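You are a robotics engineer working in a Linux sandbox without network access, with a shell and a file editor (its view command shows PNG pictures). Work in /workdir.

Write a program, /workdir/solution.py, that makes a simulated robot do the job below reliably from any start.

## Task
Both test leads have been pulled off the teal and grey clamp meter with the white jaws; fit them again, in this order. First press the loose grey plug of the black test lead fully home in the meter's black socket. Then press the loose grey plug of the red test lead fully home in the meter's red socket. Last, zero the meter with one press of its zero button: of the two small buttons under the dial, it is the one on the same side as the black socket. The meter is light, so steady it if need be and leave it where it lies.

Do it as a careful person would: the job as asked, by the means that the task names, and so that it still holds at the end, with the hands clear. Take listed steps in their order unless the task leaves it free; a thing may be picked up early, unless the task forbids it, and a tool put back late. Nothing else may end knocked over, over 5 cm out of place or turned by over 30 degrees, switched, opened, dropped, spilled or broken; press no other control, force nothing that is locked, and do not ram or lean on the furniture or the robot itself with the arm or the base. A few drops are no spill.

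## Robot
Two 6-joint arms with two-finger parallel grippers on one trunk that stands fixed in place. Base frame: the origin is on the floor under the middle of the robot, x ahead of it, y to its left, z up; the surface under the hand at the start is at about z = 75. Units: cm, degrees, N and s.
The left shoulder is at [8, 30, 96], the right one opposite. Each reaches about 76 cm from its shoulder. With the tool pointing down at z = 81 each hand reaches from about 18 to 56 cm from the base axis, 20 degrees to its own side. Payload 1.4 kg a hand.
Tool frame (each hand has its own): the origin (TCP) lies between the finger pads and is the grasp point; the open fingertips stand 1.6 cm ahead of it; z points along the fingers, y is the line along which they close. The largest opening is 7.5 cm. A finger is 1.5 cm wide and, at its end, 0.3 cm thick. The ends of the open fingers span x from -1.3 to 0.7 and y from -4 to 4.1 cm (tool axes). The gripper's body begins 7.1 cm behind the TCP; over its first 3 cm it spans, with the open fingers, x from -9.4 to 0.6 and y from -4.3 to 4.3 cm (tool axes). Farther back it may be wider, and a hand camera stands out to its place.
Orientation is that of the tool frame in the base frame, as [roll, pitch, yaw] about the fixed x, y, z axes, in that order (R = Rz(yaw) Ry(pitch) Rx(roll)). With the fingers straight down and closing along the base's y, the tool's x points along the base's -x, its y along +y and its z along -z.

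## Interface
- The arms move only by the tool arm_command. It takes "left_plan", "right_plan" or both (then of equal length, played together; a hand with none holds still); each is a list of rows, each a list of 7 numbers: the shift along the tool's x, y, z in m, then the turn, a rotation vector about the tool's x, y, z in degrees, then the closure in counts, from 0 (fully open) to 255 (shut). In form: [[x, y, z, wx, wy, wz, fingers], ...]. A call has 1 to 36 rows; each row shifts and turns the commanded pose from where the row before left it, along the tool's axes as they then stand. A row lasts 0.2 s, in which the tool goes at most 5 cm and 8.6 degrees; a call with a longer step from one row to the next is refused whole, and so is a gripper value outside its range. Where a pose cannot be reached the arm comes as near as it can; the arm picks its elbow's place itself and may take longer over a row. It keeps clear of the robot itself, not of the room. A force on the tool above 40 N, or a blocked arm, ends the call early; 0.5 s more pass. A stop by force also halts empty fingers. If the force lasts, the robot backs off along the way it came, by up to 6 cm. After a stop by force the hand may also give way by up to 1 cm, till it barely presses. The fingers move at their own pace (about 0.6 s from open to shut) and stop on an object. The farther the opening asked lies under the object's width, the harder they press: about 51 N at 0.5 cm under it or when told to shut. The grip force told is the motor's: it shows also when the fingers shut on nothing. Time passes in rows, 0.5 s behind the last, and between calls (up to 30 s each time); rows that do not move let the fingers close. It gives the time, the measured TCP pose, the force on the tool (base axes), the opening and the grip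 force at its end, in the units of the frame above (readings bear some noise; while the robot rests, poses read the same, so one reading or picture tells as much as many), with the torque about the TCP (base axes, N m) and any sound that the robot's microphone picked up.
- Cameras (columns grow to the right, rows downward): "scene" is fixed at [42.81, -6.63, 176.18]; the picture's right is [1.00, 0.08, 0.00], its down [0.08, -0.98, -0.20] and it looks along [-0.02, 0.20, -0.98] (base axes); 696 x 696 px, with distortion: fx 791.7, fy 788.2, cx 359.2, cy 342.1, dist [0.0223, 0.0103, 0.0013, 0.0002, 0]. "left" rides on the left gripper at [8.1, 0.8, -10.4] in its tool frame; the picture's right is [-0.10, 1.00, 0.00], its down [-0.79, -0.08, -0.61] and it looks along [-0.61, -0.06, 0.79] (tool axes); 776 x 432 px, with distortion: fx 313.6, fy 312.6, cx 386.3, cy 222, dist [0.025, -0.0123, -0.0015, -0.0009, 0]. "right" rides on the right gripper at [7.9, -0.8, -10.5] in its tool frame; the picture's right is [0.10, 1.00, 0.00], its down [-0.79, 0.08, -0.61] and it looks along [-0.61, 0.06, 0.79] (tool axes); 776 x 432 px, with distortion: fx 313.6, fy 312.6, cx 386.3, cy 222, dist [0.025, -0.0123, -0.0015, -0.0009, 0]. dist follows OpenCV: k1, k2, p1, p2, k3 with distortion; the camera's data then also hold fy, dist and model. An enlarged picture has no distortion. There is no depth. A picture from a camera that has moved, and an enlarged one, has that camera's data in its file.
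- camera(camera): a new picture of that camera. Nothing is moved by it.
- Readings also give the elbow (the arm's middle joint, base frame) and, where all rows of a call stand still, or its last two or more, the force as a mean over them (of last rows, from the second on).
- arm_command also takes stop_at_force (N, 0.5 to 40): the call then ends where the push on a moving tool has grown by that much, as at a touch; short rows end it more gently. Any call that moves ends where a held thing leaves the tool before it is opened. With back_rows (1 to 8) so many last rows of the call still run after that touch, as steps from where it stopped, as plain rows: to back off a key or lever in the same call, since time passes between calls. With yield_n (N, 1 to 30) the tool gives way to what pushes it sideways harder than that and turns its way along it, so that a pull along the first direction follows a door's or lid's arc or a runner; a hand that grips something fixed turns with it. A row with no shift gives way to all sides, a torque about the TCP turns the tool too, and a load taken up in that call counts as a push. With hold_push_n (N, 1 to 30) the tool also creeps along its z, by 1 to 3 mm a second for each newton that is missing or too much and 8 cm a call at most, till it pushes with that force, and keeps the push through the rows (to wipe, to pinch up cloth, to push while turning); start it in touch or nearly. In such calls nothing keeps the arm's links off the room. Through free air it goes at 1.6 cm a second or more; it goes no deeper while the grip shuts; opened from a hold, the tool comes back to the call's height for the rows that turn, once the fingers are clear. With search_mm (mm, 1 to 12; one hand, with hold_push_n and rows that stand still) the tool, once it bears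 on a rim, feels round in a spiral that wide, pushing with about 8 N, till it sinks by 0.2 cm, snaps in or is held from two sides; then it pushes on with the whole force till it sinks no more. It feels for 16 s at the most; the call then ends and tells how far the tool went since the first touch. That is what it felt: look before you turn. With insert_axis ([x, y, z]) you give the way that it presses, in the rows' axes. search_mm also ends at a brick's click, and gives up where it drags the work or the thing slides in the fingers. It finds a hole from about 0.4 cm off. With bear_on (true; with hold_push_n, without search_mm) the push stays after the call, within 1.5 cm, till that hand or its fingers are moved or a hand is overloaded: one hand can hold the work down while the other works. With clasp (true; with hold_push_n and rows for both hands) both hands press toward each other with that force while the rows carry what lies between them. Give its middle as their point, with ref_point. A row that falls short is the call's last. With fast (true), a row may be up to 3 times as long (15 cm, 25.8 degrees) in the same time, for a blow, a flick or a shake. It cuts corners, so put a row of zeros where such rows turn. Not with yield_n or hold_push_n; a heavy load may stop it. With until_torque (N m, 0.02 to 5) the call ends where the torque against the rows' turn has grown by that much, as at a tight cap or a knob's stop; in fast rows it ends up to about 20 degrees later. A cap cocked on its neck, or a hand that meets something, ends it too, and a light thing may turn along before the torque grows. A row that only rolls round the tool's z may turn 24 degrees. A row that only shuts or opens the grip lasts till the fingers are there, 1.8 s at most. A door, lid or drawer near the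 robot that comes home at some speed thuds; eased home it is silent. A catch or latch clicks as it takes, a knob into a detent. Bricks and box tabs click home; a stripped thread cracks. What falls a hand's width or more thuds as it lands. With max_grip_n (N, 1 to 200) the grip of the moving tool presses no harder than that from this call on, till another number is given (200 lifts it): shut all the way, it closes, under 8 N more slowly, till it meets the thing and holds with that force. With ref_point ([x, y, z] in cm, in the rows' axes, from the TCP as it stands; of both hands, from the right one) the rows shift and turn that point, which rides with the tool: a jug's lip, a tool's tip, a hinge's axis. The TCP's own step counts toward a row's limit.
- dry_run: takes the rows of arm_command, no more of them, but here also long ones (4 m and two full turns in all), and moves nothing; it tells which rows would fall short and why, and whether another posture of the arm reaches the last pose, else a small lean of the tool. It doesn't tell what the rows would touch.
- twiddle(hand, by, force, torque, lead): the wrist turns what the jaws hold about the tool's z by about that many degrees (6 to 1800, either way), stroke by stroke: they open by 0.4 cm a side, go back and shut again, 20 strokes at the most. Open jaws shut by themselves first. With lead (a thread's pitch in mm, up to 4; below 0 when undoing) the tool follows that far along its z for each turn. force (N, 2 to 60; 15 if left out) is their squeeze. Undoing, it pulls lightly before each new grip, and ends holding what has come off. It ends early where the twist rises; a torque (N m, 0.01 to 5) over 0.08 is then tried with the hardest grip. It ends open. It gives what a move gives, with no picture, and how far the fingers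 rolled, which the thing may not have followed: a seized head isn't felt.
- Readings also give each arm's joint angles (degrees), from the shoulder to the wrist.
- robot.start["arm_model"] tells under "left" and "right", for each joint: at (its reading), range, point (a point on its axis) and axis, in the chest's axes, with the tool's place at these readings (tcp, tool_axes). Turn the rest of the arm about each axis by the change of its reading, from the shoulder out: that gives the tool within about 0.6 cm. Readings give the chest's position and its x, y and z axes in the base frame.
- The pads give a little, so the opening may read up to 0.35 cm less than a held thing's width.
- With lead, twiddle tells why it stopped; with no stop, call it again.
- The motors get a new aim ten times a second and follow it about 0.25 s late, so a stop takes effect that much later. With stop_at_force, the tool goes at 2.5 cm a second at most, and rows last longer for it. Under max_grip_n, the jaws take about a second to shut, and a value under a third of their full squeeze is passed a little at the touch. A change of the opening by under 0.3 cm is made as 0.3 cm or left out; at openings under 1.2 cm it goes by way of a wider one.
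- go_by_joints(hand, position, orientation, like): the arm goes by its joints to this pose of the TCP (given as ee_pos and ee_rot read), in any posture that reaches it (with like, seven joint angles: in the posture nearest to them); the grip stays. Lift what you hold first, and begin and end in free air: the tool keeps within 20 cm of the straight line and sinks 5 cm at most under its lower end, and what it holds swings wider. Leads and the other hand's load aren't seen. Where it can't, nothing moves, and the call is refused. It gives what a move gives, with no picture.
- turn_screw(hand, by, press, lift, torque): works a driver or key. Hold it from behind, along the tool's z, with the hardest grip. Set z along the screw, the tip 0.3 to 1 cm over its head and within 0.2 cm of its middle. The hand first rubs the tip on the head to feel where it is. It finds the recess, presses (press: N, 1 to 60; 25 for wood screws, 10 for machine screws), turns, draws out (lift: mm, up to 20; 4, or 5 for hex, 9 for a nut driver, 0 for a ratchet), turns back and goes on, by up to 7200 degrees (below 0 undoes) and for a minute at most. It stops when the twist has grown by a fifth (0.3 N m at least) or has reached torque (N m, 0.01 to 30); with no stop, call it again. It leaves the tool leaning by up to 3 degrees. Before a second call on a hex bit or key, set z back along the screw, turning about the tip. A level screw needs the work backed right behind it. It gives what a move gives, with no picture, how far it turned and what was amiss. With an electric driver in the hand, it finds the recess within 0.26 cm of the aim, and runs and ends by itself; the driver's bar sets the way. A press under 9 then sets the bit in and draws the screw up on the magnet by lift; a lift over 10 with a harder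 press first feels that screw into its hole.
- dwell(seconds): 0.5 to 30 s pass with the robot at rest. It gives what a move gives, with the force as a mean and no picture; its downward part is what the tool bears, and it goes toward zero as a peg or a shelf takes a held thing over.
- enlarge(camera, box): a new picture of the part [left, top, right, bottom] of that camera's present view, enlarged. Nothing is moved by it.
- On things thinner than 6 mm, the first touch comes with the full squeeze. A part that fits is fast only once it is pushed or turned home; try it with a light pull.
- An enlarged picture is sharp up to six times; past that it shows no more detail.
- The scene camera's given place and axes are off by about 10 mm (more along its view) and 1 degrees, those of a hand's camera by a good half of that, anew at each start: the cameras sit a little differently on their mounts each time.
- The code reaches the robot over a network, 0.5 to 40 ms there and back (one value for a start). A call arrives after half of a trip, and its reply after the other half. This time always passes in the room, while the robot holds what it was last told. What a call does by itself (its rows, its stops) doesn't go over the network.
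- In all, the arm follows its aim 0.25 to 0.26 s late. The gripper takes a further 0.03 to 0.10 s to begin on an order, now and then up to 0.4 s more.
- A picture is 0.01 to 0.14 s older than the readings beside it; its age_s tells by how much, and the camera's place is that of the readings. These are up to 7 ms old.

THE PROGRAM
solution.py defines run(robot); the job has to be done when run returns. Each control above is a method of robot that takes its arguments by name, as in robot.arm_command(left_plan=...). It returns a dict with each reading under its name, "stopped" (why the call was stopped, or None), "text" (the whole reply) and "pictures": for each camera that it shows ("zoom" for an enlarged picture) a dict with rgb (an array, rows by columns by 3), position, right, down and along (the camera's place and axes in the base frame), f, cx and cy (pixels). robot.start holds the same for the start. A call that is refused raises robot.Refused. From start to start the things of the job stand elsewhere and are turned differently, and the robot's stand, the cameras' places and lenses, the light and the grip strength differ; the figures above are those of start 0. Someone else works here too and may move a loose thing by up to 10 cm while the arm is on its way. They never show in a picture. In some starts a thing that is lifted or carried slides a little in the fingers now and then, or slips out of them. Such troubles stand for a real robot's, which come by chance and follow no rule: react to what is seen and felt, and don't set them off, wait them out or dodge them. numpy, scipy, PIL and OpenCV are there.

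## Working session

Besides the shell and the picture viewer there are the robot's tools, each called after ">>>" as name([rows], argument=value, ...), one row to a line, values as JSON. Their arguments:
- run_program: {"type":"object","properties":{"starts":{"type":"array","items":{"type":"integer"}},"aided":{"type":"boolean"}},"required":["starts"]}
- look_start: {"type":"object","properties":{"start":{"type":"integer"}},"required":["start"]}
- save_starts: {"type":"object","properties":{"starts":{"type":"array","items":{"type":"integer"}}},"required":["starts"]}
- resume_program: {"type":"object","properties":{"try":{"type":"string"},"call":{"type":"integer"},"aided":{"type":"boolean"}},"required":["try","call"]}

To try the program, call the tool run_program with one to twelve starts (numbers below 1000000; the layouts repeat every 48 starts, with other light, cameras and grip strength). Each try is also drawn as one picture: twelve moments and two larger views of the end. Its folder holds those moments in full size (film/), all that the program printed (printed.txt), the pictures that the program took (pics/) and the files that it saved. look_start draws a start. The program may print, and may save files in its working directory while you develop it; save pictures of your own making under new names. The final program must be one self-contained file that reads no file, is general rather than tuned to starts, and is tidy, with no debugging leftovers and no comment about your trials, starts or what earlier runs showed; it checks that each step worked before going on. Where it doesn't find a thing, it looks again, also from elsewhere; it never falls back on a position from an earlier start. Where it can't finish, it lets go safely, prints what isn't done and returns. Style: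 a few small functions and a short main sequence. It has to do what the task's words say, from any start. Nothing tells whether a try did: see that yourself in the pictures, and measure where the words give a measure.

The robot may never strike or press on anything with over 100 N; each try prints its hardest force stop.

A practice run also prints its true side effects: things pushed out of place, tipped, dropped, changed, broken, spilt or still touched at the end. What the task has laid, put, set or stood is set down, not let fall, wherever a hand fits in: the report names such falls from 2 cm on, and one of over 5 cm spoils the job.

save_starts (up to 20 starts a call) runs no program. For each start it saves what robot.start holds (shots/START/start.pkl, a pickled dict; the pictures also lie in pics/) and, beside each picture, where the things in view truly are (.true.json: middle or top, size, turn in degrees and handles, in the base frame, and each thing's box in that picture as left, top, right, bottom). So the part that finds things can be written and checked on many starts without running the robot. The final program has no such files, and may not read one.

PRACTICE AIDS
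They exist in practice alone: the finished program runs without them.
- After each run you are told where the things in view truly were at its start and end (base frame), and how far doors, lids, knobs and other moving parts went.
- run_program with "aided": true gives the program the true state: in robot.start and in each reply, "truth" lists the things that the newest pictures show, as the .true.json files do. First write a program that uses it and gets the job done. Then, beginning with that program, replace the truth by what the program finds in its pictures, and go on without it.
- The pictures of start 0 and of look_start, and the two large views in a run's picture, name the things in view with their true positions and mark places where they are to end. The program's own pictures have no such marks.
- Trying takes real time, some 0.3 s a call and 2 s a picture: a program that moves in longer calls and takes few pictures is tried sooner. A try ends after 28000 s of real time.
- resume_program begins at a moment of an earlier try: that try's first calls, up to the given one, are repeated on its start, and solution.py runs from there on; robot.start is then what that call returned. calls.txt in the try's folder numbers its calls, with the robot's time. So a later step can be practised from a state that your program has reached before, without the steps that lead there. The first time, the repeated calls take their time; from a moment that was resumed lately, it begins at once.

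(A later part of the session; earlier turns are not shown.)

```bash
cd /workdir; cat dev/p5_plan.py
```

```text
# ---------------------------------------------------------------- room for the hands

HOPELESS = 100.0


def bench_top(height=TABLE):
    return [(np.eye(4), (-100, -200, 0), (200, 200, height), 0)]


def inland(bench, places):
    """How far ahead places have to be shifted to lie well behind the bench's front edge."""
    front = (bench.spots[:, 0] + 0.3 * abs(bench.spots[:, 1] - places[..., None, 1])).min(-1)
    return np.clip(front + 4 - places[..., 0], 0, 8)


def meter_solids(meter):
    """The case, the jaws, the trigger and the dial."""
    return [(meter, (-1.8, -2.5, -2.6), (13.8, 2.5, -0.5), 0.5), (meter, (14, -1.9, -1.8), (21.4, 1.9, -1.3), 0.5),
            (meter, (8.5, 0, -3), (15, 5, -0.5), 0), (meter, (5, -1.5, 0), (8, 1.5, 0.6), 0)]


def plug_solids(colour, plug, seated=True):
    """The barrel and the tail; the room under the tail of a seated plug cannot be reached from above."""
    height, tail_height, _, length = PLUG_SIZES[colour]
    return [(plug, (0, 0, 0.3), (0, 0, height - 0.4), 0.55), (plug, (0, 0, 0 if seated else tail_height), (length + 2, 0, tail_height), 0.45)]


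def underside(colour, plug):
    return apply(plug, PLUGS[colour]["barrel"])[..., 2].min(-1)


def fingers(T, gap):
    """Points on the fingers of a tool at T, as balls."""
    ends = [np.linspace(part[:4], part[4:], 5).reshape(-1, 2, 2, 3) for part in finger_parts(gap).values()]
    return balls(apply(T, np.vstack([np.linspace(end[:, 0], end[:, 1], 6).reshape(-1, 3) for end in ends])))


def hand(T, gap):
    """Balls that fill the rest of the hand: the fingers' carriages, the body, the motor and the camera."""
    parts = np.vstack([grid((-3.4, -0.8), (-gap / 2 - 0.8, gap / 2 + 0.8), (-4.8,), (1.5,)).T, grid((-7.2, -4.4, -1.6), (-2.3, 2.3), (-9.3,), (2.8,)).T,
                       [(-4.4, 0, -13.5, 4), (3.5, 0, -12, 1.5), (8.4, 0, -11.2, 2.2)]])
    return balls(apply(T, parts[:, :3]), parts[:, 3])


def limb(side, T, gap):
    """Balls that fill the hand and the arm."""
    elbow, bend, wrist = np.moveaxis(skeleton(side, joints_of(side, T)), -2, 0)
    middles = np.stack([wrist, *np.linspace(bend, elbow, 5), *np.linspace(elbow, SHOULDER[side], 4)[1:3]], -2)
    return np.concatenate([hand(T, gap), balls(middles, (6, 6, 4.5, 4.5, 5.5, 6.5, 6, 5))], -2)


def shortfall(have, want):
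    """A cost that grows from 0, at what is wanted, to hopeless where nothing is left."""
    return HOPELESS * (have <= 0) + 10 * ramp(have, want, 0) ** 2


def awkwardness(side, poses, gap, solids, room):
    """How near tool poses, and the way down to them, bring the arm to its limits and the hand to solids."""
    cost = shortfall(np.minimum(leeway(side, poses), leeway(side, shifted(poses, HOVER * Z)) + 3), 14)
    ok = cost < HOPELESS
    if ok.any():
        cost[ok] += shortfall(clearance(fingers(poses[ok], gap), solids), room) + shortfall(clearance(hand(poses[ok], gap), solids), 1.2)
    return cost


def discomfort(poses):
    """A hand that leans far sees the bench poorly."""
    return ((np.degrees(np.arcsin(np.clip(-poses[..., 2, 0], -1, 1))) - 12) / 18) ** 2


def cheapest(costs, *stacks):
    best = np.unravel_index(costs.argmin(), costs.shape)
    return costs[best], *(np.broadcast_to(stack, (*costs.shape, 4, 4))[best] for stack in stacks)


def first_clear(costs, rooms, clear, *stacks):
    """The cheapest choice for two arms that passes the test; those like one that fails, or with no more room, cost more."""
    costs = costs + np.zeros_like(rooms)
    for _ in range(30):
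        cost, *choice = cheapest(costs, *stacks)
        if cost >= HOPELESS or clear is None or clear(*choice):
            return cost, *choice
        failed = costs.argmin()
        costs += 3 * (rooms < rooms.flat[failed] + 0.7) + 3 * (norm((stacks[-1] - choice[-1])[..., :3, 3], axis=-1) < 0.01)
    return HOPELESS, *choice


# ---------------------------------------------------------------- leads

class Lead(NamedTuple):
    """In the meter's frame: where a lead stays put and where it heads for, its length up to there if the meter may hold it, the turn that
    straightens it, and whether the other lead lies across it near its plug."""
    anchor: np.ndarray
    course: np.ndarray
    free: float
    ease: float
    crossed: bool


def read_lead(view, colour, plug, meter):
    """A lead counts as pinned if it heads into the meter's case or goes out of sight at its edge, and does not show on its face.
    One that just touches the case, or passes under the raised jaws, may still catch there."""
    points, shows = trace_lead(view, colour, plug)
    near = np.vstack([apply(plug, (0.7, 0, PLUG_SIZES[colour][1])), points[:9]])
    crossed = (colours(view.sample(view.project(np.linspace(near[:-1], near[1:], 24))))[RIVAL[colour]] > 0.6).any()
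    points, plug = apply(inv(meter), points) * [1, 1, 0] - 1.55 * Z, inv(meter) @ plug
    onward = points + (points - points[np.maximum(np.arange(len(points)) - 3, 0)])
    gaps, gaps_onward = (clearance(balls(course[:, None]), meter_solids(np.eye(4))) for course in (points, onward))
    lengths, first = LEAD_STEP * np.arange(len(points)), np.append(gaps[:-1] < 0.5, True).argmax()
    spare, there = lengths - norm(points - SOCKETS[colour], axis=1), slice(first, first + 10)
    lost = gaps_onward[first] < -0.6 or ((shows < 0.25) & (gaps < 0.3))[there].any() or gaps[-1] < 1.3 and first + 4 > len(points)
    caught = (lost or gaps[first] < 0.5) and ((shows > 0.5) & (gaps < -0.9))[there].sum() < 4 and spare[first] < 22
    pinned = caught and lost
    last = first if pinned else np.append(spare[:-1] > 12, True).argmax()
    chords = np.unwrap([bearing(plug[:3, 0]), *bearing(points[:last + 1] - plug[:3, 3]), bearing(points[last] - SOCKETS[colour])], period=360)
    course = points[last] + 8 * pinned * unit(plug[:3, 3] - points[last]) * [1, 1, 0]
    lead = Lead(points[first if caught else last], course, lengths[first] if caught else np.inf, chords[-1] - chords[0], crossed and not pinned)
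    return lead if pinned and lead.anchor[0] < JAWS[0, 0] else drawn(colour, lead)


def first_lift(plug, lead):
    """Up, no farther than a short, pinned lead allows; toward the lead, or away from it to get out from under the other one."""
    return min(3.2, 0.5 + 0.3 * lead.free) * Z + (-3.2 if lead.crossed else 1.2) * plug[:3, 0] * [1, 1, 0]


def lacking(colour, lead):
    """By how much a pinned lead is too short for its plug to be brought to the socket."""
    return round(norm((lead.anchor - SOCKETS[colour])[:2]) + 12 - lead.free, 6)


def drawn(colour, lead):
    """The lead once it is long enough."""
    return lead._replace(free=lead.free + lacking(colour, lead)) if lacking(colour, lead) > 0 else lead


def tautness(lead, span):
    return np.maximum(span - lead.free - 2, 0)


def lead_costs(colour, lead, seats):
    """For plugs seated in these ways, how near tail and lead will pass to what has to stay clear."""
    _, tail_height, _, length = PLUG_SIZES[colour]
    tails, share = apply(seats, block(np.linspace(1, length, 5), (0,), (tail_height,))), np.linspace(0, 1, 30)[:, None]
    ends = tails[:, -1:]
    curves = (1 - share) ** 2 * ends + 2 * share * (1 - share) * (ends + 8 * seats[:, None, :3, 0]) + share ** 2 * lead.course
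    trails = np.concatenate([tails, curves], 1)
    keep_clear = [(curves, SOCKETS[colour]), (trails, ZERO)] + [(trails, SOCKETS["red"])] * (colour == "black")
    over_dial = HOPELESS * (colour == "red") * ramp(norm((apply(seats, DIAL) - DIAL)[:, :2], axis=1), 5, 3) ** 2
    return 10 * ramp(seats[:, 0, 0], 0.1, 0.9) + over_dial + sum(1.5 * shortfall(norm((points - place)[..., :2], axis=-1).min(1) + 0.1, 3.2) for points, place in keep_clear)


# ---------------------------------------------------------------- choosing grasps

class Grasp(NamedTuple):
    """The tool's pose in the plug's frame as the fingers begin to shut and once they have, and what follows on the grasp."""
    cost: float
    side: str
    opening: float
    tool: np.ndarray
    shut: np.ndarray
    way: np.ndarray
    sequel: str


SEATS = {colour: frame(place + SEATED * Z, spin(np.arange(0, 360, 6), Z)) for colour, place in SOCKETS.items()}


def barrel_grasps(colour):
    """The tool in the plug's frame, with its pads on both sides of the barrel."""
    flip, tilt = grid((0, 180), range(0, 46, 5))
    poses, lowest = tool((0, 0, 0), flip, tilt), {"black": 0.9, "red": 0.38}[colour] + 0.44 * np.sin(np.radians(tilt))
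    return shifted(poses, lowest[:, None] * Z - apply(poses, (0.25, 0, 1.45)))


def rod_grasps(plug, rod):
    """The tool in the plug's frame, from about above, with its pads on both sides of a round part that lies along the rod's x,
    and how far the fingertips reach past that part's middle."""
    up = (plug @ rod)[2, :3]
    roll, flip, tilt, depth = grid(range(-30, 31, 10), (0, 180), range(-10, 41, 10), (0.25, 0.6))
    poses = tool((0, 0, 0), flip, tilt)
    poses = shifted(poses, (0.4 * abs(np.sin(np.radians(tilt))) - depth)[:, None] * Z - apply(poses, np.outer(0.2 + 0.1 * np.sign(tilt), X)[:, None] + 1.45 * Z)[:, 0])
    return rod @ frame(R=spin(roll - np.degrees(np.arctan2(up[1], up[2])), X)) @ poses, depth


def seat_reach(bench, side, poses):
    meter = bench.meters[side]
    cost = awkwardness(side, meter @ poses, 1.7, bench_top(meter[2, 3] - 3.1) + meter_solids(meter), 0.3)
    return cost + 15 * ramp(leeway(side, meter @ poses), 12, 0) ** 2 + 2 * discomfort(meter @ poses)


def blindness(colour, helds):
    """The hand's camera sees little past a tail that points at it, least past a low one."""
    return 36 / PLUG_SIZES[colour][1] * ramp(-helds[:, 2, :1], 0.5, 0.707) ** 2


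def crowding(colour, poses, seats, others):
    """How near the fingers at these poses, and the tails of plugs in these seats, come to other solids."""
    tails, room = balls(apply(seats, np.outer(range(1, 7), X) + PLUG_SIZES[colour][1] * Z), 0.5), clearance(fingers(poses, 1.4), others)
    return 1.5 * shortfall(room - 0.15, 0.85) + 30 * ramp(room, 0.5, 0.15) ** 2 + shortfall(clearance(tails, others), 1)


def press_costs(bench, side):
    """The costs and the tool poses, in the meter's frame, of pressing the zero button on a bare meter; best is upright and along its long side."""
    meter, aside = bench.meters[side], (0, 0.45, -0.3)[bench.failures("press") % 3]
    heading, tilt, roll = grid(range(0, 360, 12), range(10, 61, 7), (-24, -12, 0, 12, 24))
    presses = tool(ZERO + aside * Y, heading, tilt, roll) @ frame(-TIP)
    costs = awkwardness(side, meter @ presses, 0, bench_top(meter[2, 3] - 3.1) + meter_solids(meter)[1:], 1.3)
    return costs + (tilt / 16) ** 2 + (roll / 8) ** 2 + 1.5 * presses[:, 1, 1] ** 2, presses


def jostle(presses, colour, seat):
    """How near a hand that presses the button comes to a seated plug."""
    solids = plug_solids(colour, seat)
    return shortfall(clearance(fingers(presses, 0), solids), 1.3) + shortfall(clearance(hand(presses, 0), solids), 1.2)


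def hindrance(bench, colour, lead):
    """For each way to turn a plug in its socket, how much harder that makes what is left to do."""
    costs, presses = map(np.concatenate, zip(*(press_costs(bench, side) for side in SHOULDER)))
    best = np.argsort(costs)[:300]
    costs, presses = costs[best] + sum(jostle(presses[best], *seated) for seated in bench.seated.items()), presses[best]
    total = np.array([(costs + jostle(presses, colour, seat)).min().clip(0, 40) for seat in SEATS[colour]])
    if colour == "black":
        seats, by_flip = SEATS["red"], []
        for tools in np.split(barrel_grasps("red"), 2):
            poses = seats @ tools[:-1, None]
            costs = np.min([seat_reach(bench, side, poses) for side in SHOULDER], 0) + lead_costs("red", lead, seats) + blindness("red", inv(tools[:-1]))
            best = np.unravel_index(np.argsort(costs, None)[:200], costs.shape)
            costs = costs[best].clip(max=60) + np.array([crowding("red", poses[best], seats[best[1]], plug_solids("black", black)) for black in SEATS["black"]])
            by_flip.append(np.sort(costs)[:, :6].clip(max=90).mean(1))
        total += np.clip(by_flip, 0, 30).mean(0) + np.maximum(np.min(by_flip, 0) - 15, 0)
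    return total - total.min()


def bend_costs(bench, colour, lead, helds, straight=None):
    """How far the lead has to bend for each way to turn a plug over its socket; the hand's heading for a straight lead tells which way round."""
    seats = SEATS[colour]
    bend = (bearing(lead.course - SOCKETS[colour]) - bearing(seats[:, :3, 0]) + 180) % 360 - 180
    if straight is not None:
        bend = bend + 360 * np.round((straight[:, None] - heading_of(bench.meter @ seats @ inv(helds)[:, None]) - bend) / 360)
    return np.minimum(5 * (bend / 150) ** 2, 18)


def seat_costs(bench, side, colour, helds, lead, straight=None):
    """The costs of all ways to turn plugs held like this over their socket."""
    seats = SEATS[colour]
    poses = seats @ inv(helds)[:, None]
    cost = seat_reach(bench, side, poses) + lead_costs(colour, lead, seats) + bench.doubt(colour + " seat", seats)
    for other, seat in bench.seated.items():
        cost += crowding(colour, poses, seats, plug_solids(other, seat))
    return cost + blindness(colour, helds) + bend_costs(bench, colour, lead, helds, straight) + bench.hindrance


def detour_cost(bench, colour, lead):
    """The cost of laying a plug down to seat it from the best of all grasps; it grows each time that this has not been enough."""
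    best = min(seat_costs(bench, side, colour, inv(barrel_grasps(colour)), lead).min() for side in SHOULDER)
    return min(best + 48 + 10 * bench.failures(colour + " rest"), 88)


def stand_off(take):
    """Where the hand that is to take over a plug waits, with the plug in sight."""
    return frame(4.5 * Z) @ take @ frame(-4.5 * Z)


def turned_with(straight, giver, plug, take):
    """The heading at which the hand that takes over a plug would have a straight lead, from that for the hand that gives it."""
    return straight + heading_of(level(plug) @ take) - heading_of(giver)


def choose_meeting(bench, giver, colour, held, lead, straight, clear=None):
    """Where to hold up a plug by its tail for the other hand: the cost, the plug's pose, and that hand's grasp."""
    taker, takes, holder = OTHER[giver], barrel_grasps(colour), inv(held)
    sights = balls(np.linspace(apply(takes, LENS) + 2.3 * Z, Z, 30, axis=1))
    take_costs = (shortfall(apart(hand(takes, 2.2), hand(holder, 0.7)), 1.5)
                  + 5 * ramp(apart(sights, np.vstack([fingers(holder, 0.7), hand(holder, 0.7)])), 1.0, 0.2)
                  + shortfall(np.minimum(*(apart(fingers(takes, gap), fingers(holder, 1.2)) for gap in (1, 2.2))) - 0.35, 0.8))
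    later = take_costs[:, None] + seat_costs(bench, taker, colour, inv(takes), lead)
    x, y, yaw, roll, pitch = grid((30, 37, 44), (-12, 0, 12), range(0, 360, 15), range(-75, 76, 15), (-30, -15, 0, 15))
    plugs = frame(np.column_stack([x, y, np.full_like(x, TABLE + 14)]), spin(yaw, Z) @ spin(pitch, Y) @ spin(roll, X))
    span = apply(bench.meter, lead.anchor) - plugs[:, :3, 3]
    base = shortfall(leeway(giver, plugs @ holder), 25) + norm(span, axis=1) / 12 + (angle(span, plugs[:, :3, 0]) / 120) ** 2
    base += 1.5 * tautness(drawn(colour, lead), norm(span, axis=1) - 3) + inland(bench, plugs[:, :3, 3]) / 4 + bench.doubt("meeting", plugs)
    options = []
    for k in np.argsort(later.min(1))[:6]:
        bends = partial(bend_costs, bench, colour, lead, inv(takes[k, None]))
        cost = base + (later[k] + bends(turned_with(straight, plugs @ holder, plugs, takes[k])) - bends()).min(1)
        cost += sum(shortfall(leeway(taker, plugs @ pose), 25) for pose in (takes[k], stand_off(takes[k]))) / 2
        best = np.argsort(cost)[:150]
        limbs = limb(giver, plugs[best] @ holder, 0.7), limb(taker, plugs[best] @ takes[k], 2.2)
        ways_in = limb(taker, shifted(plugs[best] @ stand_off(takes[k]), (5 * np.sign(SHOULDER[taker][1]) * Y + Z) * np.arange(3)[:, None, None]), 2.2)
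        room = np.min([apart(limbs[0][:, -8:], limbs[1]), apart(limbs[0], limbs[1][:, -8:]), apart(limbs[0], ways_in).min(0) - 3], 0)
        cost = cost[best] + shortfall(room, 7) + sum(shortfall(clearance(part, bench_top()) - 3, 5) for part in limbs)
        options.append((cost, room, plugs[best], takes[k, None]))
    costs, rooms, plugs, takes = map(np.array, zip(*options))
    return first_clear(costs, rooms, clear, plugs, takes)


def direct_grasps(bench, side, colour, plug, lead, solids):
    """Grasps by the barrel, from which the plug can be seated; the closing pads may set a leaning plug straighter."""
    shuts, pivot = barrel_grasps(colour), 0.4 * PLUG_SIZES[colour][0] * Z
    later = seat_costs(bench, side, colour, inv(shuts), lead, heading_of(plug @ shuts) + lead.ease).min(1)
    for roll in (0, 10, 20, 28):
        righting, opening = frame(pivot, spin(-np.sign(plug[2, 1]) * roll, X)) @ frame(-pivot), 2.6 + roll / 40
        poses = plug @ righting @ shuts
        costs = awkwardness(side, poses, opening, solids + bench_top(underside(colour, plug)), 0.35) + discomfort(poses) / 2 + roll / 4
        for cost, after, shut in zip(costs, later, shuts):
            yield Grasp(cost + min(after, bench.detour), side, opening, righting @ shut, shut, -righting[:3, 2], "seat" if after < bench.detour else "lay down")


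def indirect_grasps(bench, side, colour, plug, lead, solids):
    """Grasps by the tail, for handing the plug over, and across the barrel, for laying it down elsewhere."""
    (height, tail_height, neck, _), detour = PLUG_SIZES[colour], bench.detour + 5
    for rod, opening in (frame((neck + 0.9, 0, tail_height)), 1.9), (frame(0.5 * height * Z, spin(-90, Y)), 2.4):
        tools, depths = rod_grasps(plug, rod)
        costs = awkwardness(side, plug @ tools, opening, solids + bench_top(underside(colour, plug) - 0.2), 0.4) + discomfort(plug @ tools) / 2
        costs += shortfall(clearance(fingers(tools, opening), plug_solids(colour, np.eye(4), seated=False)), 0.35) + 5 * (depths < 0.5)
        for k in np.argsort(costs)[:8]:
            straight = heading_of(plug @ tools[k]) + lead.ease
            after = 12 + choose_meeting(bench, side, colour, inv(tools[k]), lead, straight)[0] if rod[0, 3] and costs[k] < HOPELESS else np.inf
            way = inv(plug)[:3, :3] @ (tools[k][:3, 1] @ plug[2, :3] * (plug @ tools[k])[:3, 1] - Z)
            yield Grasp(costs[k] + min(after, detour), side, opening, tools[k], tools[k], unit(way), "hand over" if after < detour else "lay down")


def grasps(bench, colour, plugs, lead):
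    """The ways to take a plug, best first; plugs tells where it lies for each arm that may take it."""
    found = []
    for kind in (direct_grasps, indirect_grasps):
        if all(grasp.cost > 18 for grasp in found):
            found += [grasp._replace(cost=grasp.cost + bench.doubt(colour + side, grasp.tool)) for side, plug in plugs.items()
                      for grasp in kind(bench, side, colour, plug, lead, bench.solids(bench.meters[side])) if grasp.cost < HOPELESS]
    return sorted(found, key=lambda grasp: grasp.cost)


def hold_costs(bench, side, near):
    """The costs and the poses, in the meter's frame, of grips across the meter's case or its jaws, best near this place along it."""
    x, flip, tilt = grid((0, 2, 4, 6, 16.8), (0, 180), range(0, 41, 8))
    holds, meter = tool(np.column_stack([x, 0 * x, -1.9 - 0.3 * (x > 15)]), flip, tilt) @ frame(0.4 * X - TIP), bench.meters[side]
    cost = awkwardness(side, meter @ holds, 7.5, bench_top(meter[2, 3] - 3.1) + bench.solids(meter), 0.6)
    return cost + 15 * ramp(leeway(side, meter @ holds), 12, 0) ** 2 + abs(x - near) / 3 + discomfort(meter @ holds) + bench.doubt("hold", holds), holds


def choose_pull(bench, side, colour, held, plug, lead, clear=None):
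    """For drawing a pinned lead out: the other hand's grip on the meter, this hand's pose meanwhile, and its shift."""
    end, anchor = apply(plug, PLUGS[colour]["lead"][:32].mean(0)), apply(bench.meter, lead.anchor)
    heading, tilt, roll = grid(heading_of(plug @ inv(held)) + np.arange(-60, 61, 20), range(0, 46, 15), range(-45, 46, 15))
    waits = tool((0, 0, 0), heading, tilt, roll)
    waits = shifted(waits, end - apply(waits @ held @ inv(plug), end))
    wait_costs = awkwardness(side, waits, 1, bench_top() + bench.solids(bench.meter), 1.5) + degrees_between(waits, plug @ inv(held)) / 30
    wait_costs += shortfall(underside(colour, waits @ held) - TABLE + 0.5, 1.5)
    veer, rise = grid(range(-75, 76, 25), (20, 35, 55))
    shifts = anchor + spin(bearing(end - anchor) + veer, Z) @ spin(rise, -Y) @ X * (lead.free + lacking(colour, lead) + 5) - end
    ends = shifted(waits[:, None], shifts)
    pull_costs = wait_costs[:, None] + shortfall(leeway(side, ends), 14) + abs(veer) / 25 + rise / 20 + shortfall(30 - abs(ends[..., 1, 3]), 8)
    costs, holds = hold_costs(bench, OTHER[side], lead.anchor[0])
    best, limbs = np.argsort(costs)[:20], (limb(side, waits[:, None], 1), limb(side, ends, 1))
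    helpers = limb(OTHER[side], shifted(bench.meter @ holds[best, None], np.outer((0, HOVER), Z)), 7.5)
    rooms = np.array([np.minimum(apart(limbs[0], np.vstack(helper)), apart(limbs[1], helper[0])) for helper in helpers])
    return first_clear(costs[best, None, None] + pull_costs + shortfall(rooms + 2, 9), rooms, clear, holds[best, None, None], waits[:, None], frame(shifts))


def choose_puller(bench, colour, plug, lead):
    """The side that should take a plug with a pinned lead, so that the other can steady the meter."""
    def cost(side):
        ways = grasps(bench, colour, {side: shifted(plug, bench.arms[side].drift)}, lead)
        return ways[0].cost + choose_pull(bench, side, colour, inv(ways[0].shut), shifted(plug, first_lift(plug, lead)), lead)[0] if ways else np.inf
    return min(SHOULDER, key=cost)


def choose_haul(bench, side):
    """The cost, the grip on the meter and the meter's new pose, for sliding it all or most of the way back to where it lay."""
    (costs, holds), shares = hold_costs(bench, side, 6), np.array([1, 0.8, 0.5])
    goals = between(level(bench.meter), level(bench.home), shares)[:, None]
    return cheapest(costs + shortfall(leeway(side, shifted(goals @ holds, bench.arms[side].drift)), 14) + 40 * (1 - shares[:, None]), holds, goals)


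def choose_rest(bench, arm):
    """The tool's pose for standing its plug on a bare spot, as upright as it can, and handy for a new grasp.
    Once let go, the plug keeps about a third of its turn, and its tail trails after a shift to the side."""
    here, plug, lead, takes = arm.pose @ arm.held, level(bench.plug), bench.lead, barrel_grasps(arm.colour)
    spots, turns = np.repeat(bench.spots, 7, 0), np.tile(np.arange(-90, 91, 30), len(bench.spots))
    kept = 0.3 * (bearing((inv(plug) @ here)[:3, 0]) + turns) - np.clip(2.2 * apply(inv(plug), spots)[:, 1], -50, 50)
    retakes = frame(spots, spin(kept, Z) @ plug[:3, :3])[:, None] @ takes
    later = np.min([np.maximum(20 - leeway(side, shifted(retakes, other.drift)), 0) + seat_costs(bench, side, arm.colour, inv(takes), lead).min(1)
                    for side, other in bench.arms.items()], (0, 2))
    taut = tautness(lead, norm(spots - apply(bench.meter, lead.anchor), axis=1))
    spot_costs = (later + inland(bench, spots)) / 2 + norm(spots - plug[:3, 3], axis=1) / 3 + 5 * taut
    spot_costs += shortfall(leeway(arm.side, frame(spots + arm.drift, spin(turns, Z) @ arm.pose[:3, :3])) + 20, 20) / 5
    best, (tilt, roll) = np.argsort(spot_costs)[:250], grid(range(-15, 46, 10), range(-45, 46, 15))
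    poses = tool(spots[best, None] + arm.drift, heading_of(arm.pose) + turns[best, None], tilt, roll)
    lowest = np.minimum(apply(poses @ arm.held, THE_PLUG[arm.colour].corners)[..., 2].min(-1), apply(poses, TIP)[..., 2] - 0.5)
    poses = shifted(poses, (TABLE + 1.5 - lowest)[..., None] * Z)
    plugs = poses @ arm.held
    cost = (spot_costs[best, None] + angle(plugs[..., :3, 2], Z) / 6 + degrees_between(plugs, here) / 40 + bench.doubt(arm.colour + " rest", poses)).ravel()
    poses = poses.reshape(-1, 4, 4)
    best = np.argsort(cost + shortfall(leeway(arm.side, poses), 14))[:400]
    return cheapest(cost[best] + awkwardness(arm.side, poses[best], 2, bench_top() + bench.solids(bench.meters[arm.side]), 1.5), poses[best])[1]


def choose_press(bench, side):
    """Cost and tool pose, in the meter's frame, of the best way to put the shut fingertips on the zero button."""
    costs, presses = press_costs(bench, side)
    for colour, seat in bench.seated.items():
        costs = costs + jostle(presses, colour, seat)
    return cheapest(costs + bench.doubt("press", presses), presses)
```

```bash
cd /workdir; cat dev/p1_geom.py dev/p2_shapes.py; cat dev/build.sh dev/ed.py dev/s.sh
```

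```text
"""Fits both test leads to the clamp meter, black before red, and then presses its zero button."""
from functools import partial
from itertools import product
from typing import Callable, NamedTuple

import cv2
import numpy as np
from scipy.optimize import least_squares, nnls
from scipy.spatial.transform import Rotation

X, Y, Z = np.eye(3)
inv, norm = np.linalg.inv, np.linalg.norm


class Trouble(Exception):
    """A step did not work this time."""


def need(value, trouble):
    if value is None or isinstance(value, (bool, np.bool_)) and not value:
        raise Trouble(trouble)
    return value


# ---------------------------------------------------------------- geometry (cm, degrees; poses may come in stacks)

def unit(v):
    return v / norm(v, axis=-1, keepdims=True)


def turn(vector):
    return Rotation.from_rotvec(np.reshape(vector, (-1, 3)), degrees=True).as_matrix().reshape(*np.shape(vector), 3)


def spin(degrees, axis):
    return turn(np.multiply.outer(degrees, axis))


def turn_of(R):
    return Rotation.from_matrix(R).as_rotvec(degrees=True)


def frame(origin=(0, 0, 0), R=np.eye(3)):
    T = np.zeros((*np.broadcast_shapes(np.shape(origin)[:-1], R.shape[:-2]), 4, 4))
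    T[..., :3, :3], T[..., :3, 3], T[..., 3, 3] = R, origin, 1
    return T


def apply(T, points):
    origin = T[..., :3, 3] if np.ndim(points) == 1 else T[..., None, :3, 3]
    return np.asarray(points, float) @ T[..., :3, :3].swapaxes(-1, -2) + origin


def shifted(T, by):
    return frame(T[..., :3, 3] + by, T[..., :3, :3])


def level(T):
    """The same place and heading, with z straight up."""
    return frame(T[..., :3, 3], spin(bearing(T[..., :3, 0]), Z))


def angle(a, b):
    return np.degrees(np.arccos(np.clip((unit(a) * unit(b)).sum(-1), -1, 1)))


def degrees_between(A, B):
    return np.degrees(np.arccos(np.clip(((A * B)[..., :3, :3].sum((-1, -2)) - 1) / 2, -1, 1)))


def bearing(v):
    return np.degrees(np.arctan2(v[..., 1], v[..., 0]))


def ramp(value, zero, one):
    return np.clip((value - zero) / (one - zero), 0, 1)


def grid(*axes):
    """Every combination of the values, one array for each axis."""
    return np.array(list(product(*axes)), float).T


def balls(points, radius=0.0):
    return np.concatenate([points, np.broadcast_to(radius, points.shape[:-1])[..., None]], -1)


def clearance(things, solids):
    """The gap between balls and solids, which are boxes with rounded edges: pose, lowest corner, highest corner, radius."""
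    gaps = np.full(things.shape[:-2], np.inf)
    for pose, low, high, radius in solids:
        local = apply(inv(pose), things[..., :3])
        beyond = np.maximum(low - local, local - high)
        gaps = np.minimum(gaps, (norm(np.maximum(beyond, 0), axis=-1) + np.minimum(beyond.max(-1), 0) - things[..., 3]).min(-1) - radius)
    return gaps


def apart(a, b):
    a, b = a[..., :, None, :], b[..., None, :, :]
    return (norm(a[..., :3] - b[..., :3], axis=-1) - a[..., 3] - b[..., 3]).min((-1, -2))


# ---------------------------------------------------------------- shapes, as sets of convex parts

def rings(profile, axis=Z, origin=(0, 0, 0)):
    """A turned part from (place along the axis, radius) pairs."""
    a = np.linspace(0, 2 * np.pi, 32, endpoint=False)[:, None]
    circle = np.cos(a) * Y + np.sin(a) * np.cross(axis, Y)
    return np.vstack([origin + s * axis + r * circle for s, r in profile])


def block(xs, ys, zs):
    return np.array(list(product(xs, ys, zs)), float)


def plug_parts(height, tail_height, neck, length):
    """Origin under the barrel, z up the barrel, x along the tail."""
    up = tail_height * Z
    return {"barrel": rings([(0, 0.35), (0.2, 0.55), (height - 0.229, 0.55), (height - 0.023, 0.416)]),
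            "cap": rings([(height - 0.023, 0.416), (height, 0.416)]),
            "neck": rings([(0, 0.513), (neck, 0.513), (neck + 0.218, 0.394)], X, up),
            "tail": rings([(neck + 0.218, 0.394), (length, 0.295)], X, up),
            "lead": rings([(length, 0.18), (length + 0.7, 0.18)], X, up)}


def finger_parts(gap):
    """Both fingers in the tool frame: the slim end of each, and its thick root."""
    def section(side, z, front, thickness):
        pad, rear = gap / 2 + 0.015 * (1.45 - z), -0.57 - 0.79 * (1.45 - z)
        return [(front, side * pad, z), (front, side * (pad + thickness), z), (rear, side * pad, z), (rear, side * (pad + 0.3), z)]

    parts = {}
    for side in (-1, 1):
        kink = section(side, -1.264, 0.705, 0.726)
        parts["end", side] = np.array(section(side, 1.45, 0.69, 0.288) + kink)
        parts["root", side] = np.array(kink + section(side, -3.15, 0.79, 1.392))
    return parts


TABLE = 75.0
PLUG_SIZES = {"black": (2.903, 2.38, 1.613, 3.24), "red": (1.591, 1.061, 2.066, 4.105)}
RIVAL = {"black": "red", "red": "black"}
BODY = ("barrel", "neck", "tail")
PLUGS = {colour: plug_parts(*sizes) for colour, sizes in PLUG_SIZES.items()}

# The meter's origin is on its face between the sockets, with x toward the jaws and z out of the face.
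SOCKETS = {"black": 0.99 * Y, "red": -1.21 * Y}
SEATED = 0.2
JAWS = block((14.5, 22), (-2.6, 2.6), (-1.2,))
ZERO, DIAL = np.array([3.5, 1.1, 0.146]), 6.5 * X
METER = {**{colour: rings([(0, 0.54), (0.08, 0.54)], Z, place) for colour, place in SOCKETS.items()},
         "zero": block((3.15, 3.85), (0.305, 1.895), (0, 0.146)),
         "hold": block((3.15, 3.85), (-1.895, -0.305), (0, 0.146)),
         "dial": rings([(0, 1.627), (0.55, 1.627)], Z, DIAL),
         "bezel": block((9.96, 13.05), (-2.4, 2.4), (0, 0.05)),
         "screen": block((10.3, 12.705), (-2.056, 2.056), (0.05,)),
         "panel": np.vstack([block((x,), (-y, y), (-0.155, 0)) for x, y in ((-1.26, 2.16), (4.09, 2.487), (13.5, 2.62))])}
cd /workdir; cat dev/p[1-6]_*.py > /tmp/final.py; if [ "$1" = final ]; then cp /tmp/final.py solution.py; else cat /tmp/final.py dev/hook.py $1 > solution.py; fi; python3 -c "exec(open('solution.py').read())" && wc -l solution.py
def sub(f,a,b):
    f='/workdir/dev/'+[n for n in __import__('os').listdir('/workdir/dev') if n.startswith(f) and n.endswith('.py')][0]
    s=open(f).read(); assert s.count(a)==1,(f,s.count(a),a); open(f,'w').write(s.replace(a,b))
def cut(f,a,b,new=''):
    f='/workdir/dev/'+[n for n in __import__('os').listdir('/workdir/dev') if n.startswith(f) and n.endswith('.py')][0]
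    s=open(f).read(); i=s.index(a); j=s.index(b,i) if b else len(s); open(f,'w').write(s[:i]+new+s[j:]); return s[i:j]
# summary of a run's log
for d in "$@"; do echo "== $d"; grep -E '^ *[0-9]+ +[0-9.]+ [A-Z]|  text|File|Error' runs/$d/log.txt | grep -v -E 'MOUNT|text stops so far|text stopped in|HEARD snap|REHEARSE True|DONE|BEGIN zero|TAP' | sed -E 's/  */ /g; s/z\[[^]]*\] (h-?[0-9]+ )(\[.*)?/\1/; s/anchor \[[^]]*\] //; s/free inf //; s/lacks -inf //; s/spots [0-9]+//; s/Starting this step again/AGAIN/; s/^ ?([0-9]+) [0-9.]+ /\1 /' | awk '{if($2=="PRESS"||$2=="TAKEN"||$2=="INSERT"||$2=="HEARD"||$2=="CARRY"||$2=="END"||$2=="BEGIN"){printf " | %s",$0}else printf "\n%s",$0}END{print ""}' | cut -c1-${W:-260} | head -${N:-40}; done
```

```bash
cd /workdir; ls runs | tail -14; f=runs/039_start250/log.txt; for n in 54 123 158; do awk -v n=$n '$1>=n-7 && $1<=n' $f | cut -c1-200; echo; done
```

```text
037_start237
038_start207
039_start243
039_start250
039_start252
039_start255
039_start260
039_start267
039_start274
039_start279
039_start280
039_start281
039_start284
039_start285
 47 146.9   move l 2 [63.45  0.62 81.95] h-17 t48 r1 lag [ 0.12  0.21 -0.5 ] F [-3.5  1.1  2.1] gap 1.01 lee11
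 48 146.9  fit left black [64.45  0.39 79.71] z[-0.04  0.    1.  ] h162 0.97 31 moved [ 0.03  0.07 -0.  ] 0
 49 146.9  fit left meter [64.57  1.65 77.66] z[ 0.02 -0.02  1.  ] h179 0.55 218 moved [ 0.02  0.11 -0.03] 0
 49 146.9  fit left meter [64.56  1.65 77.66] z[ 0.02 -0.02  1.  ] h179 0.56 219 moved [ 0.02  0.11 -0.03] 0
 50 146.9  fit left meter [64.55  1.64 77.66] z[ 0.03 -0.02  1.  ] h179 0.58 232 moved [-0.    0.11 -0.02] 0
 50 146.9   base [0.13 0.23 2.06]
 50 146.9  nudge [ 0.02  0.29 -1.19]
 51 152.2   move l 4 [63.64  0.8  81.19] h-17 t48 r1 lag [-0.05  0.32 -0.94] F [-2.2  1.   1.9] gap 1.01 lee12
 52 152.2  fit left black [64.7   0.56 78.95] z[-0.05  0.    1.  ] h163 0.93 31 moved [ 0.05  0.   -0.  ] 1
 53 152.2  fit left meter [64.53  1.65 77.64] z[ 0.03 -0.01  1.  ] h179 0.25 108 moved [-0.02  0.01 -0.03] 0
 53 152.2  fit left meter [64.53  1.65 77.64] z[ 0.03 -0.01  1.  ] h179 0.26 110 moved [-0.01  0.01 -0.03] 0
 54 152.2  fit left meter [64.51  1.65 77.66] z[ 0.03 -0.    1.  ] h179 0.26 123 moved [-0.04  0.   -0.  ] 1
 54 152.2 PRINT Lifting the plug again: the meter is not where it was.

116 290.3  fit left red [40.79  5.85 81.08] z[0.03 0.03 1.  ] h97 0.54 32 moved [-0.02  0.01 -0.02] 0
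116 290.3  fit left red [40.86  5.95 81.5 ] z[0.01 0.14 0.99] h98 0.54 32 moved [ 0.12 -0.3   0.43] 6
117 294.1   move l 10 [59.93  5.   83.64] h-38 t36 r-1 lag [ 1.29 -0.08  0.91] F [-10.5   4.8   0.6] gap 0.97 lee13
118 294.1  fit left meter [64.76  1.58 77.57] z[ 0.02 -0.01  1.  ] h179 0.53 212 moved [ 0.78 -0.03 -0.23] 0
119 294.1  fit left red [60.53  4.53 81.6 ] z[0.03 0.01 1.  ] h142 0.61 34 moved [0.01 0.02 0.06] 0
119 294.1  fit left red [60.49  4.67 81.89] z[-0.01  0.03  1.  ] h143 0.56 30 moved [ 0.27 -0.11  0.27] 3
119 294.1 CARRY yaw -36 sl4 h-38 t36 r-1
119 294.1  settle [ 4.2  -1.7  -2.03] 4.2
120 303.5   move l 11 [64.65  3.45 82.44] h-36 t41 r1 lag [ 0.81 -0.18  0.37] F [ 0.7 -0.9  1.6] gap 0.97 lee3
121 303.5  fit left red [65.41  2.95 80.39] z[-0.06  0.03  1.  ] h144 0.63 37 moved [-0.04 -0.01 -0.09] 0
121 303.5  fit left red [65.41  2.95 80.39] z[-0.05  0.03  1.  ] h144 0.63 37 moved [ 0.32 -0.24  0.02] 0
122 303.5  fit left meter [64.8   1.52 77.71] z[ 0.02 -0.01  1.  ] h179 0.36 120 moved [ 0.03 -0.06  0.14] 0
122 303.5  fit left meter [64.8   1.52 77.71] z[ 0.02 -0.01  1.  ] h179 0.34 116 moved [ 0.03 -0.06  0.14] 0
123 303.5  fit left meter [64.79  1.52 77.7 ] z[ 0.02 -0.02  1.  ] h179 0.43 161 moved [ 0.03 -0.06  0.13] 0
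123 303.5 PRINT Lifting the plug again: the meter is not where it was.

151 354.3   move l 6 [64.25  3.32 79.78] h-37 t41 r-0 lag [ 0.81 -0.19  0.37] F [-8.2  2.9  2.1] gap 0.97 lee5
152 354.3  fit left red [64.93  2.77 77.77] z[-0.04  0.04  1.  ] h143 0.49 27 moved [-0.03 -0.03  0.01] 0
152 354.3  fit left red [64.91  2.78 77.78] z[-0.04  0.04  1.  ] h143 0.54 32 moved [ 0.3  -0.23  0.03] 0
152 354.3  fit left red [65.1   2.62 77.74] z[-0.06  0.06  1.  ] h143 0.45 28 moved [ 0.81 -0.63  0.01] 1
153 354.3  fit left meter [64.86  1.49 77.7 ] z[ 0.02 -0.01  1.  ] h179 0.71 181 moved [ 0.01 -0.01 -0.03] 0
153 354.3   base [-0.07 -0.09  0.05]
154 358.3   move l 4 [63.97  3.42 80.35] h-37 t40 r-1 lag [ 1.09 -0.29  1.8 ] F [-2.   0.4 -2.6] gap 0.97 lee5
154 358.3  settle [ 0.16 -0.13  1.45] 0.7
155 360.8   move l 10 [64.31  3.31 82.53] h-37 t41 r0 lag [ 0.81 -0.29  1.08] F [-0.6 -0.2  0.2] gap 0.97 lee4
156 360.8  fit left red [65.03  2.8  80.48] z[-0.04  0.03  1.  ] h143 0.62 36 moved [ 0.01 -0.01 -0.03] 0
156 360.8  fit left red [65.03  2.8  80.48] z[-0.05  0.03  1.  ] h143 0.63 36 moved [ 0.32 -0.24  0.02] 0
157 360.8  fit left meter [64.74  1.47 77.72] z[ 0.02 -0.01  1.  ] h179 0.37 122 moved [-0.13 -0.02  0.02] 0
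157 360.8  fit left meter [64.74  1.47 77.71] z[ 0.02 -0.01  1.  ] h179 0.37 122 moved [-0.12 -0.03  0.01] 0
158 360.8  fit left meter [64.74  1.44 77.69] z[ 0.02 -0.02  1.  ] h179 0.43 156 moved [-0.12 -0.05 -0.01] 0
158 360.8 PRINT Lifting the plug again: the meter is not where it was.
```

```bash
cd /workdir; W=250 N=60 sh dev/s.sh 039_start250 039_start274 039_start281 039_start255 | grep -v -E 'REHEARSE|SURVEY'
```

```text
== 039_start250

22 PLUG black [43.88 18.55 75.04] h148 ease 32 
29 GRASP left seat [44.46 20.18 74.22] h148 cost 59.1 flip 1 h-32 t49 r-2 right 0 | 36 TAKEN 1.01 | 43 CARRY yaw -18 sl4 h-19 t46 r-1
54 PRINT Lifting the plug again: the meter is not where it was. | 55 INSERT False | 59 CARRY yaw -24 sl0 h-24 t43 r0 | 79 PRESS 17 | 83 PRESS 22
87 STOPPED stopped in row 19 (left hand): the arm was blocked; the commanded pose is now the measured one | 90 INSERT True
104 PLUG red [37.74 1.72 75.08] h101 ease 101 
106 GRASP left seat [37.88 3.06 74.78] h97 cost 53.7 flip 1 h-83 t40 r-0 right 0 | 112 TAKEN 0.97 | 119 CARRY yaw -36 sl4 h-38 t36 r-1
123 PRINT Lifting the plug again: the meter is not where it was. | 124 INSERT False | 137 CARRY yaw -36 sl4 h-37 t36 r-0
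158 PRINT Lifting the plug again: the meter is not where it was. | 159 INSERT False
159 PRINT AGAIN: the plug is not in yet. | 159 BEGIN lay_down
183 PLUG red [36.59 -5.78 75.54] h156 ease 67 
185 GRASP right hand over [37.08 -4.17 76.1 ] h159 cost 34.6 flip 1 h-21 t17 r-0 right 0 | 191 TAKEN 0.54 | 194 BEGIN hand_over
197 PRINT AGAIN: the plug has turned in the fingers. | 198 BEGIN lay_down
221 PLUG red [ 53.09 -16.85 75.22] h174 ease 22 
223 GRASP right hand over [ 53.66 -15.73 76.15] h177 cost 38.8 flip 1 h2 t14 r-19 right 0
231 PRINT AGAIN: the fingers did not shut on the plug alone.
245 PLUG red [ 53.25 -16.77 75.28] h-179 ease 14 
247 GRASP right hand over [ 53.87 -15.54 76.25] h-175 cost 46.7 flip 1 h5 t28 r-10 right 0
257 PRINT AGAIN: the fingers did not shut on the plug alone.
271 PLUG red [ 53.39 -17.07 75.29] h179 ease 16 
273 GRASP right hand over [ 53.95 -15.88 76.19] h-177 cost 53.9 flip 1 h4 t18 r-10 right 0
280 PRINT AGAIN: the fingers did not shut on the plug alone.
294 PLUG red [ 53.46 -17.4 75.37] h178 ease 17 
296 GRASP right hand over [ 53.82 -16.24 76.28] h180 cost 50.2 flip 1 h5 t17 r-30 right 0
304 PRINT AGAIN: the fingers did not shut on the plug alone.
318 PLUG red [ 53.53 -17.71 75.4 ] h180 ease 15 
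320 GRASP right hand over [ 53.92 -16.47 76.37] h-178 cost 56.2 flip 1 h8 t16 r-29 right 0
327 PRINT AGAIN: the fingers did not shut on the plug alone.
341 PLUG red [ 53.56 -17.66 75.41] h-178 ease 13 
343 GRASP right hand over [ 54.09 -16.81 75.55] h-176 cost 63.9 flip 1 h3 t25 r10 right 0 | 350 TAKEN 0.54
352 PRINT AGAIN: the plug has turned in the fingers. | 352 BEGIN lay_down
357 LATE
== 039_start274

22 PLUG black [51.68 7.33 75.06] h-131 ease -4 
24 GRASP left seat [50.03 7.18 74.89] h-132 cost 16.1 flip 1 h48 t48 r-2 right 0 | 32 TAKEN 0.97 | 39 CARRY yaw 156 sl0 h-27 t41 r-4 | 49 PRESS 17 | 52 PRESS 22
55 STOPPED stopped in row 20 (left hand): the arm was blocked; the commanded pose is now the measured one
55 PRINT Lifting the plug again: the left arm has stopped in row 20 (left hand): the arm was blocked; the commanded pose is now the measured one. | 56 INSERT False | 60 CARRY yaw 174 sl0 h-11 t36 r-4 | 73 PRESS 17 | 131 PRESS 17 | 134 PRESS 22
137 STOPPED stopped in row 21 (left hand): the arm was blocked; the commanded pose is now the measured one
137 PRINT Lifting the plug again: the left arm has stopped in row 21 (left hand): the arm was blocked; the commanded pose is now the measured one. | 138 INSERT False
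138 PRINT AGAIN: the plug is not in yet. | 139 BEGIN lay_down
162 PLUG black [53.03 14. 75.39] h-156 ease 7 
167 GRASP left hand over [51.97 13.81 75.66] h-155 cost 41.9 flip 1 h25 t24 r-0 right 0 | 173 TAKEN 0.55 | 176 BEGIN hand_over | 187 TAKEN 0.97 | 195 CARRY yaw 60 sl0 h54 t42 r-1 | 217 PRESS 17 | 222 INSERT True
236 PLUG red [51. -7.8 75.03] h143 ease 35 
238 GRASP left seat [49.38 -8.12 75.64] h142 cost 23.0 flip 1 h-39 t39 r-2 right 0 | 249 TAKEN 0.97 | 256 CARRY yaw 174 sl0 h-13 t32 r-6 | 284 PRESS 17 | 290 INSERT True
== 039_start281

22 PLUG black [51.74 5.32 75.02] h-133 free 28 ease -62 lacks 0 
24 GRASP right seat [50.26 7.3 76.61] h-136 cost 12.0 flip 1 h44 t34 r1 right 0 | 32 TAKEN 0.99 | 39 CARRY yaw 42 sl0 h52 t30 r0 | 52 PRESS 17 | 57 INSERT True
88 PLUG red [ 35.71 -13.54 75.25] h132 ease 82 
90 GRASP right hand over [ 34.82 -11.95 76.18] h127 cost 41.3 flip 0 h127 t3 r0 right 0 | 98 TAKEN 0.55 | 101 BEGIN hand_over
108 PRINT AGAIN: the hands cannot meet. | 109 BEGIN lay_down
131 PLUG red [ 36.37 -13.68 75.24] h136 ease 78 
136 GRASP right hand over [ 35.74 -11.65 75.78] h132 cost 35.3 flip 1 h-48 t37 r-0 right 0 | 142 TAKEN 0.5 | 145 BEGIN hand_over
153 PRINT AGAIN: the plug is not where it was. | 157 BEGIN lay_down
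177 PLUG red [ 38.9 -18.15 75.04] h173 ease 13 
179 GRASP left seat [ 38.52 -16.11 75. ] h174 cost 39.1 flip 1 h-6 t40 r-3 right 10 | 185 TAKEN 0.97 | 192 CARRY yaw -42 sl0 h-56 t38 r0 | 208 PRESS 17 | 213 INSERT True
== 039_start255

22 PLUG black [40.81 17.59 75.01] h-115 ease -71 
24 GRASP right seat [44.16 17.56 75.1 ] h-115 cost 21.3 flip 1 h65 t40 r-1 right 0 | 32 TAKEN 1.0 | 39 CARRY yaw -168 sl0 h13 t37 r-7 | 52 PRESS 17 | 57 INSERT True
71 PLUG red [42.54 3.23 75.01] h-29 free 11 ease 145 lacks 6 
73 GRASP left lay down [45.8 2.16 75.4 ] h-31 cost 66.8 flip 0 h-31 t12 r0 right 0 | 79 TAKEN 0.96 | 81 BEGIN draw_lead
97 PRINT AGAIN: the plug has to be put down and taken anew. | 97 BEGIN lay_down
132 PLUG red [40.56 -2.92 75.31] h-0 free 24 ease 65 lacks -7 
134 GRASP left hand over [43.66 -4.18 76.05] h-2 cost 42.6 flip 0 h-3 t12 r-20 right 0 | 148 TAKEN 0.52 | 151 BEGIN hand_over | 161 TAKEN 0.96 | 169 CARRY yaw 60 sl0 h63 t43 r-0
192 PRINT Lifting the plug again: the plug has turned in the fingers. | 193 INSERT False | 197 CARRY yaw 60 sl0 h63 t48 r-0
216 PRINT Lifting the plug again: the plug has turned in the fingers. | 217 INSERT False
217 PRINT AGAIN: the plug is not in yet. | 218 BEGIN lay_down
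243 PLUG red [41.68 5.77 75.52] h70 ease 52 
247 GRASP left hand over [44.79 4.76 75.91] h68 cost 44.1 flip 0 h68 t-2 r-0 right 0 | 253 TAKEN 0.52 | 256 BEGIN hand_over | 267 TAKEN 0.96
269 text left hand out of reach, approached as far as the arm can: row 4 (row 4: the arm would meet the robot's body; short by 0.7 cm and 0.0 degrees)
270 text left hand out of reach, approached as far as the arm can: row 1 (row 1: the arm would meet the robot's body; short by 1.2 cm and 0.0 degrees)
271 text left hand out of reach, approached as far as the arm can: row 1 (row 1: the arm would meet the robot's body; short by 1.4 cm and 0.0 degrees) | 277 CARRY yaw -162 sl0 h19 t32 r-2 | 293 PRESS 17 | 296 PRESS 22 | 312 PRESS 17 | 317 INSERT True
```

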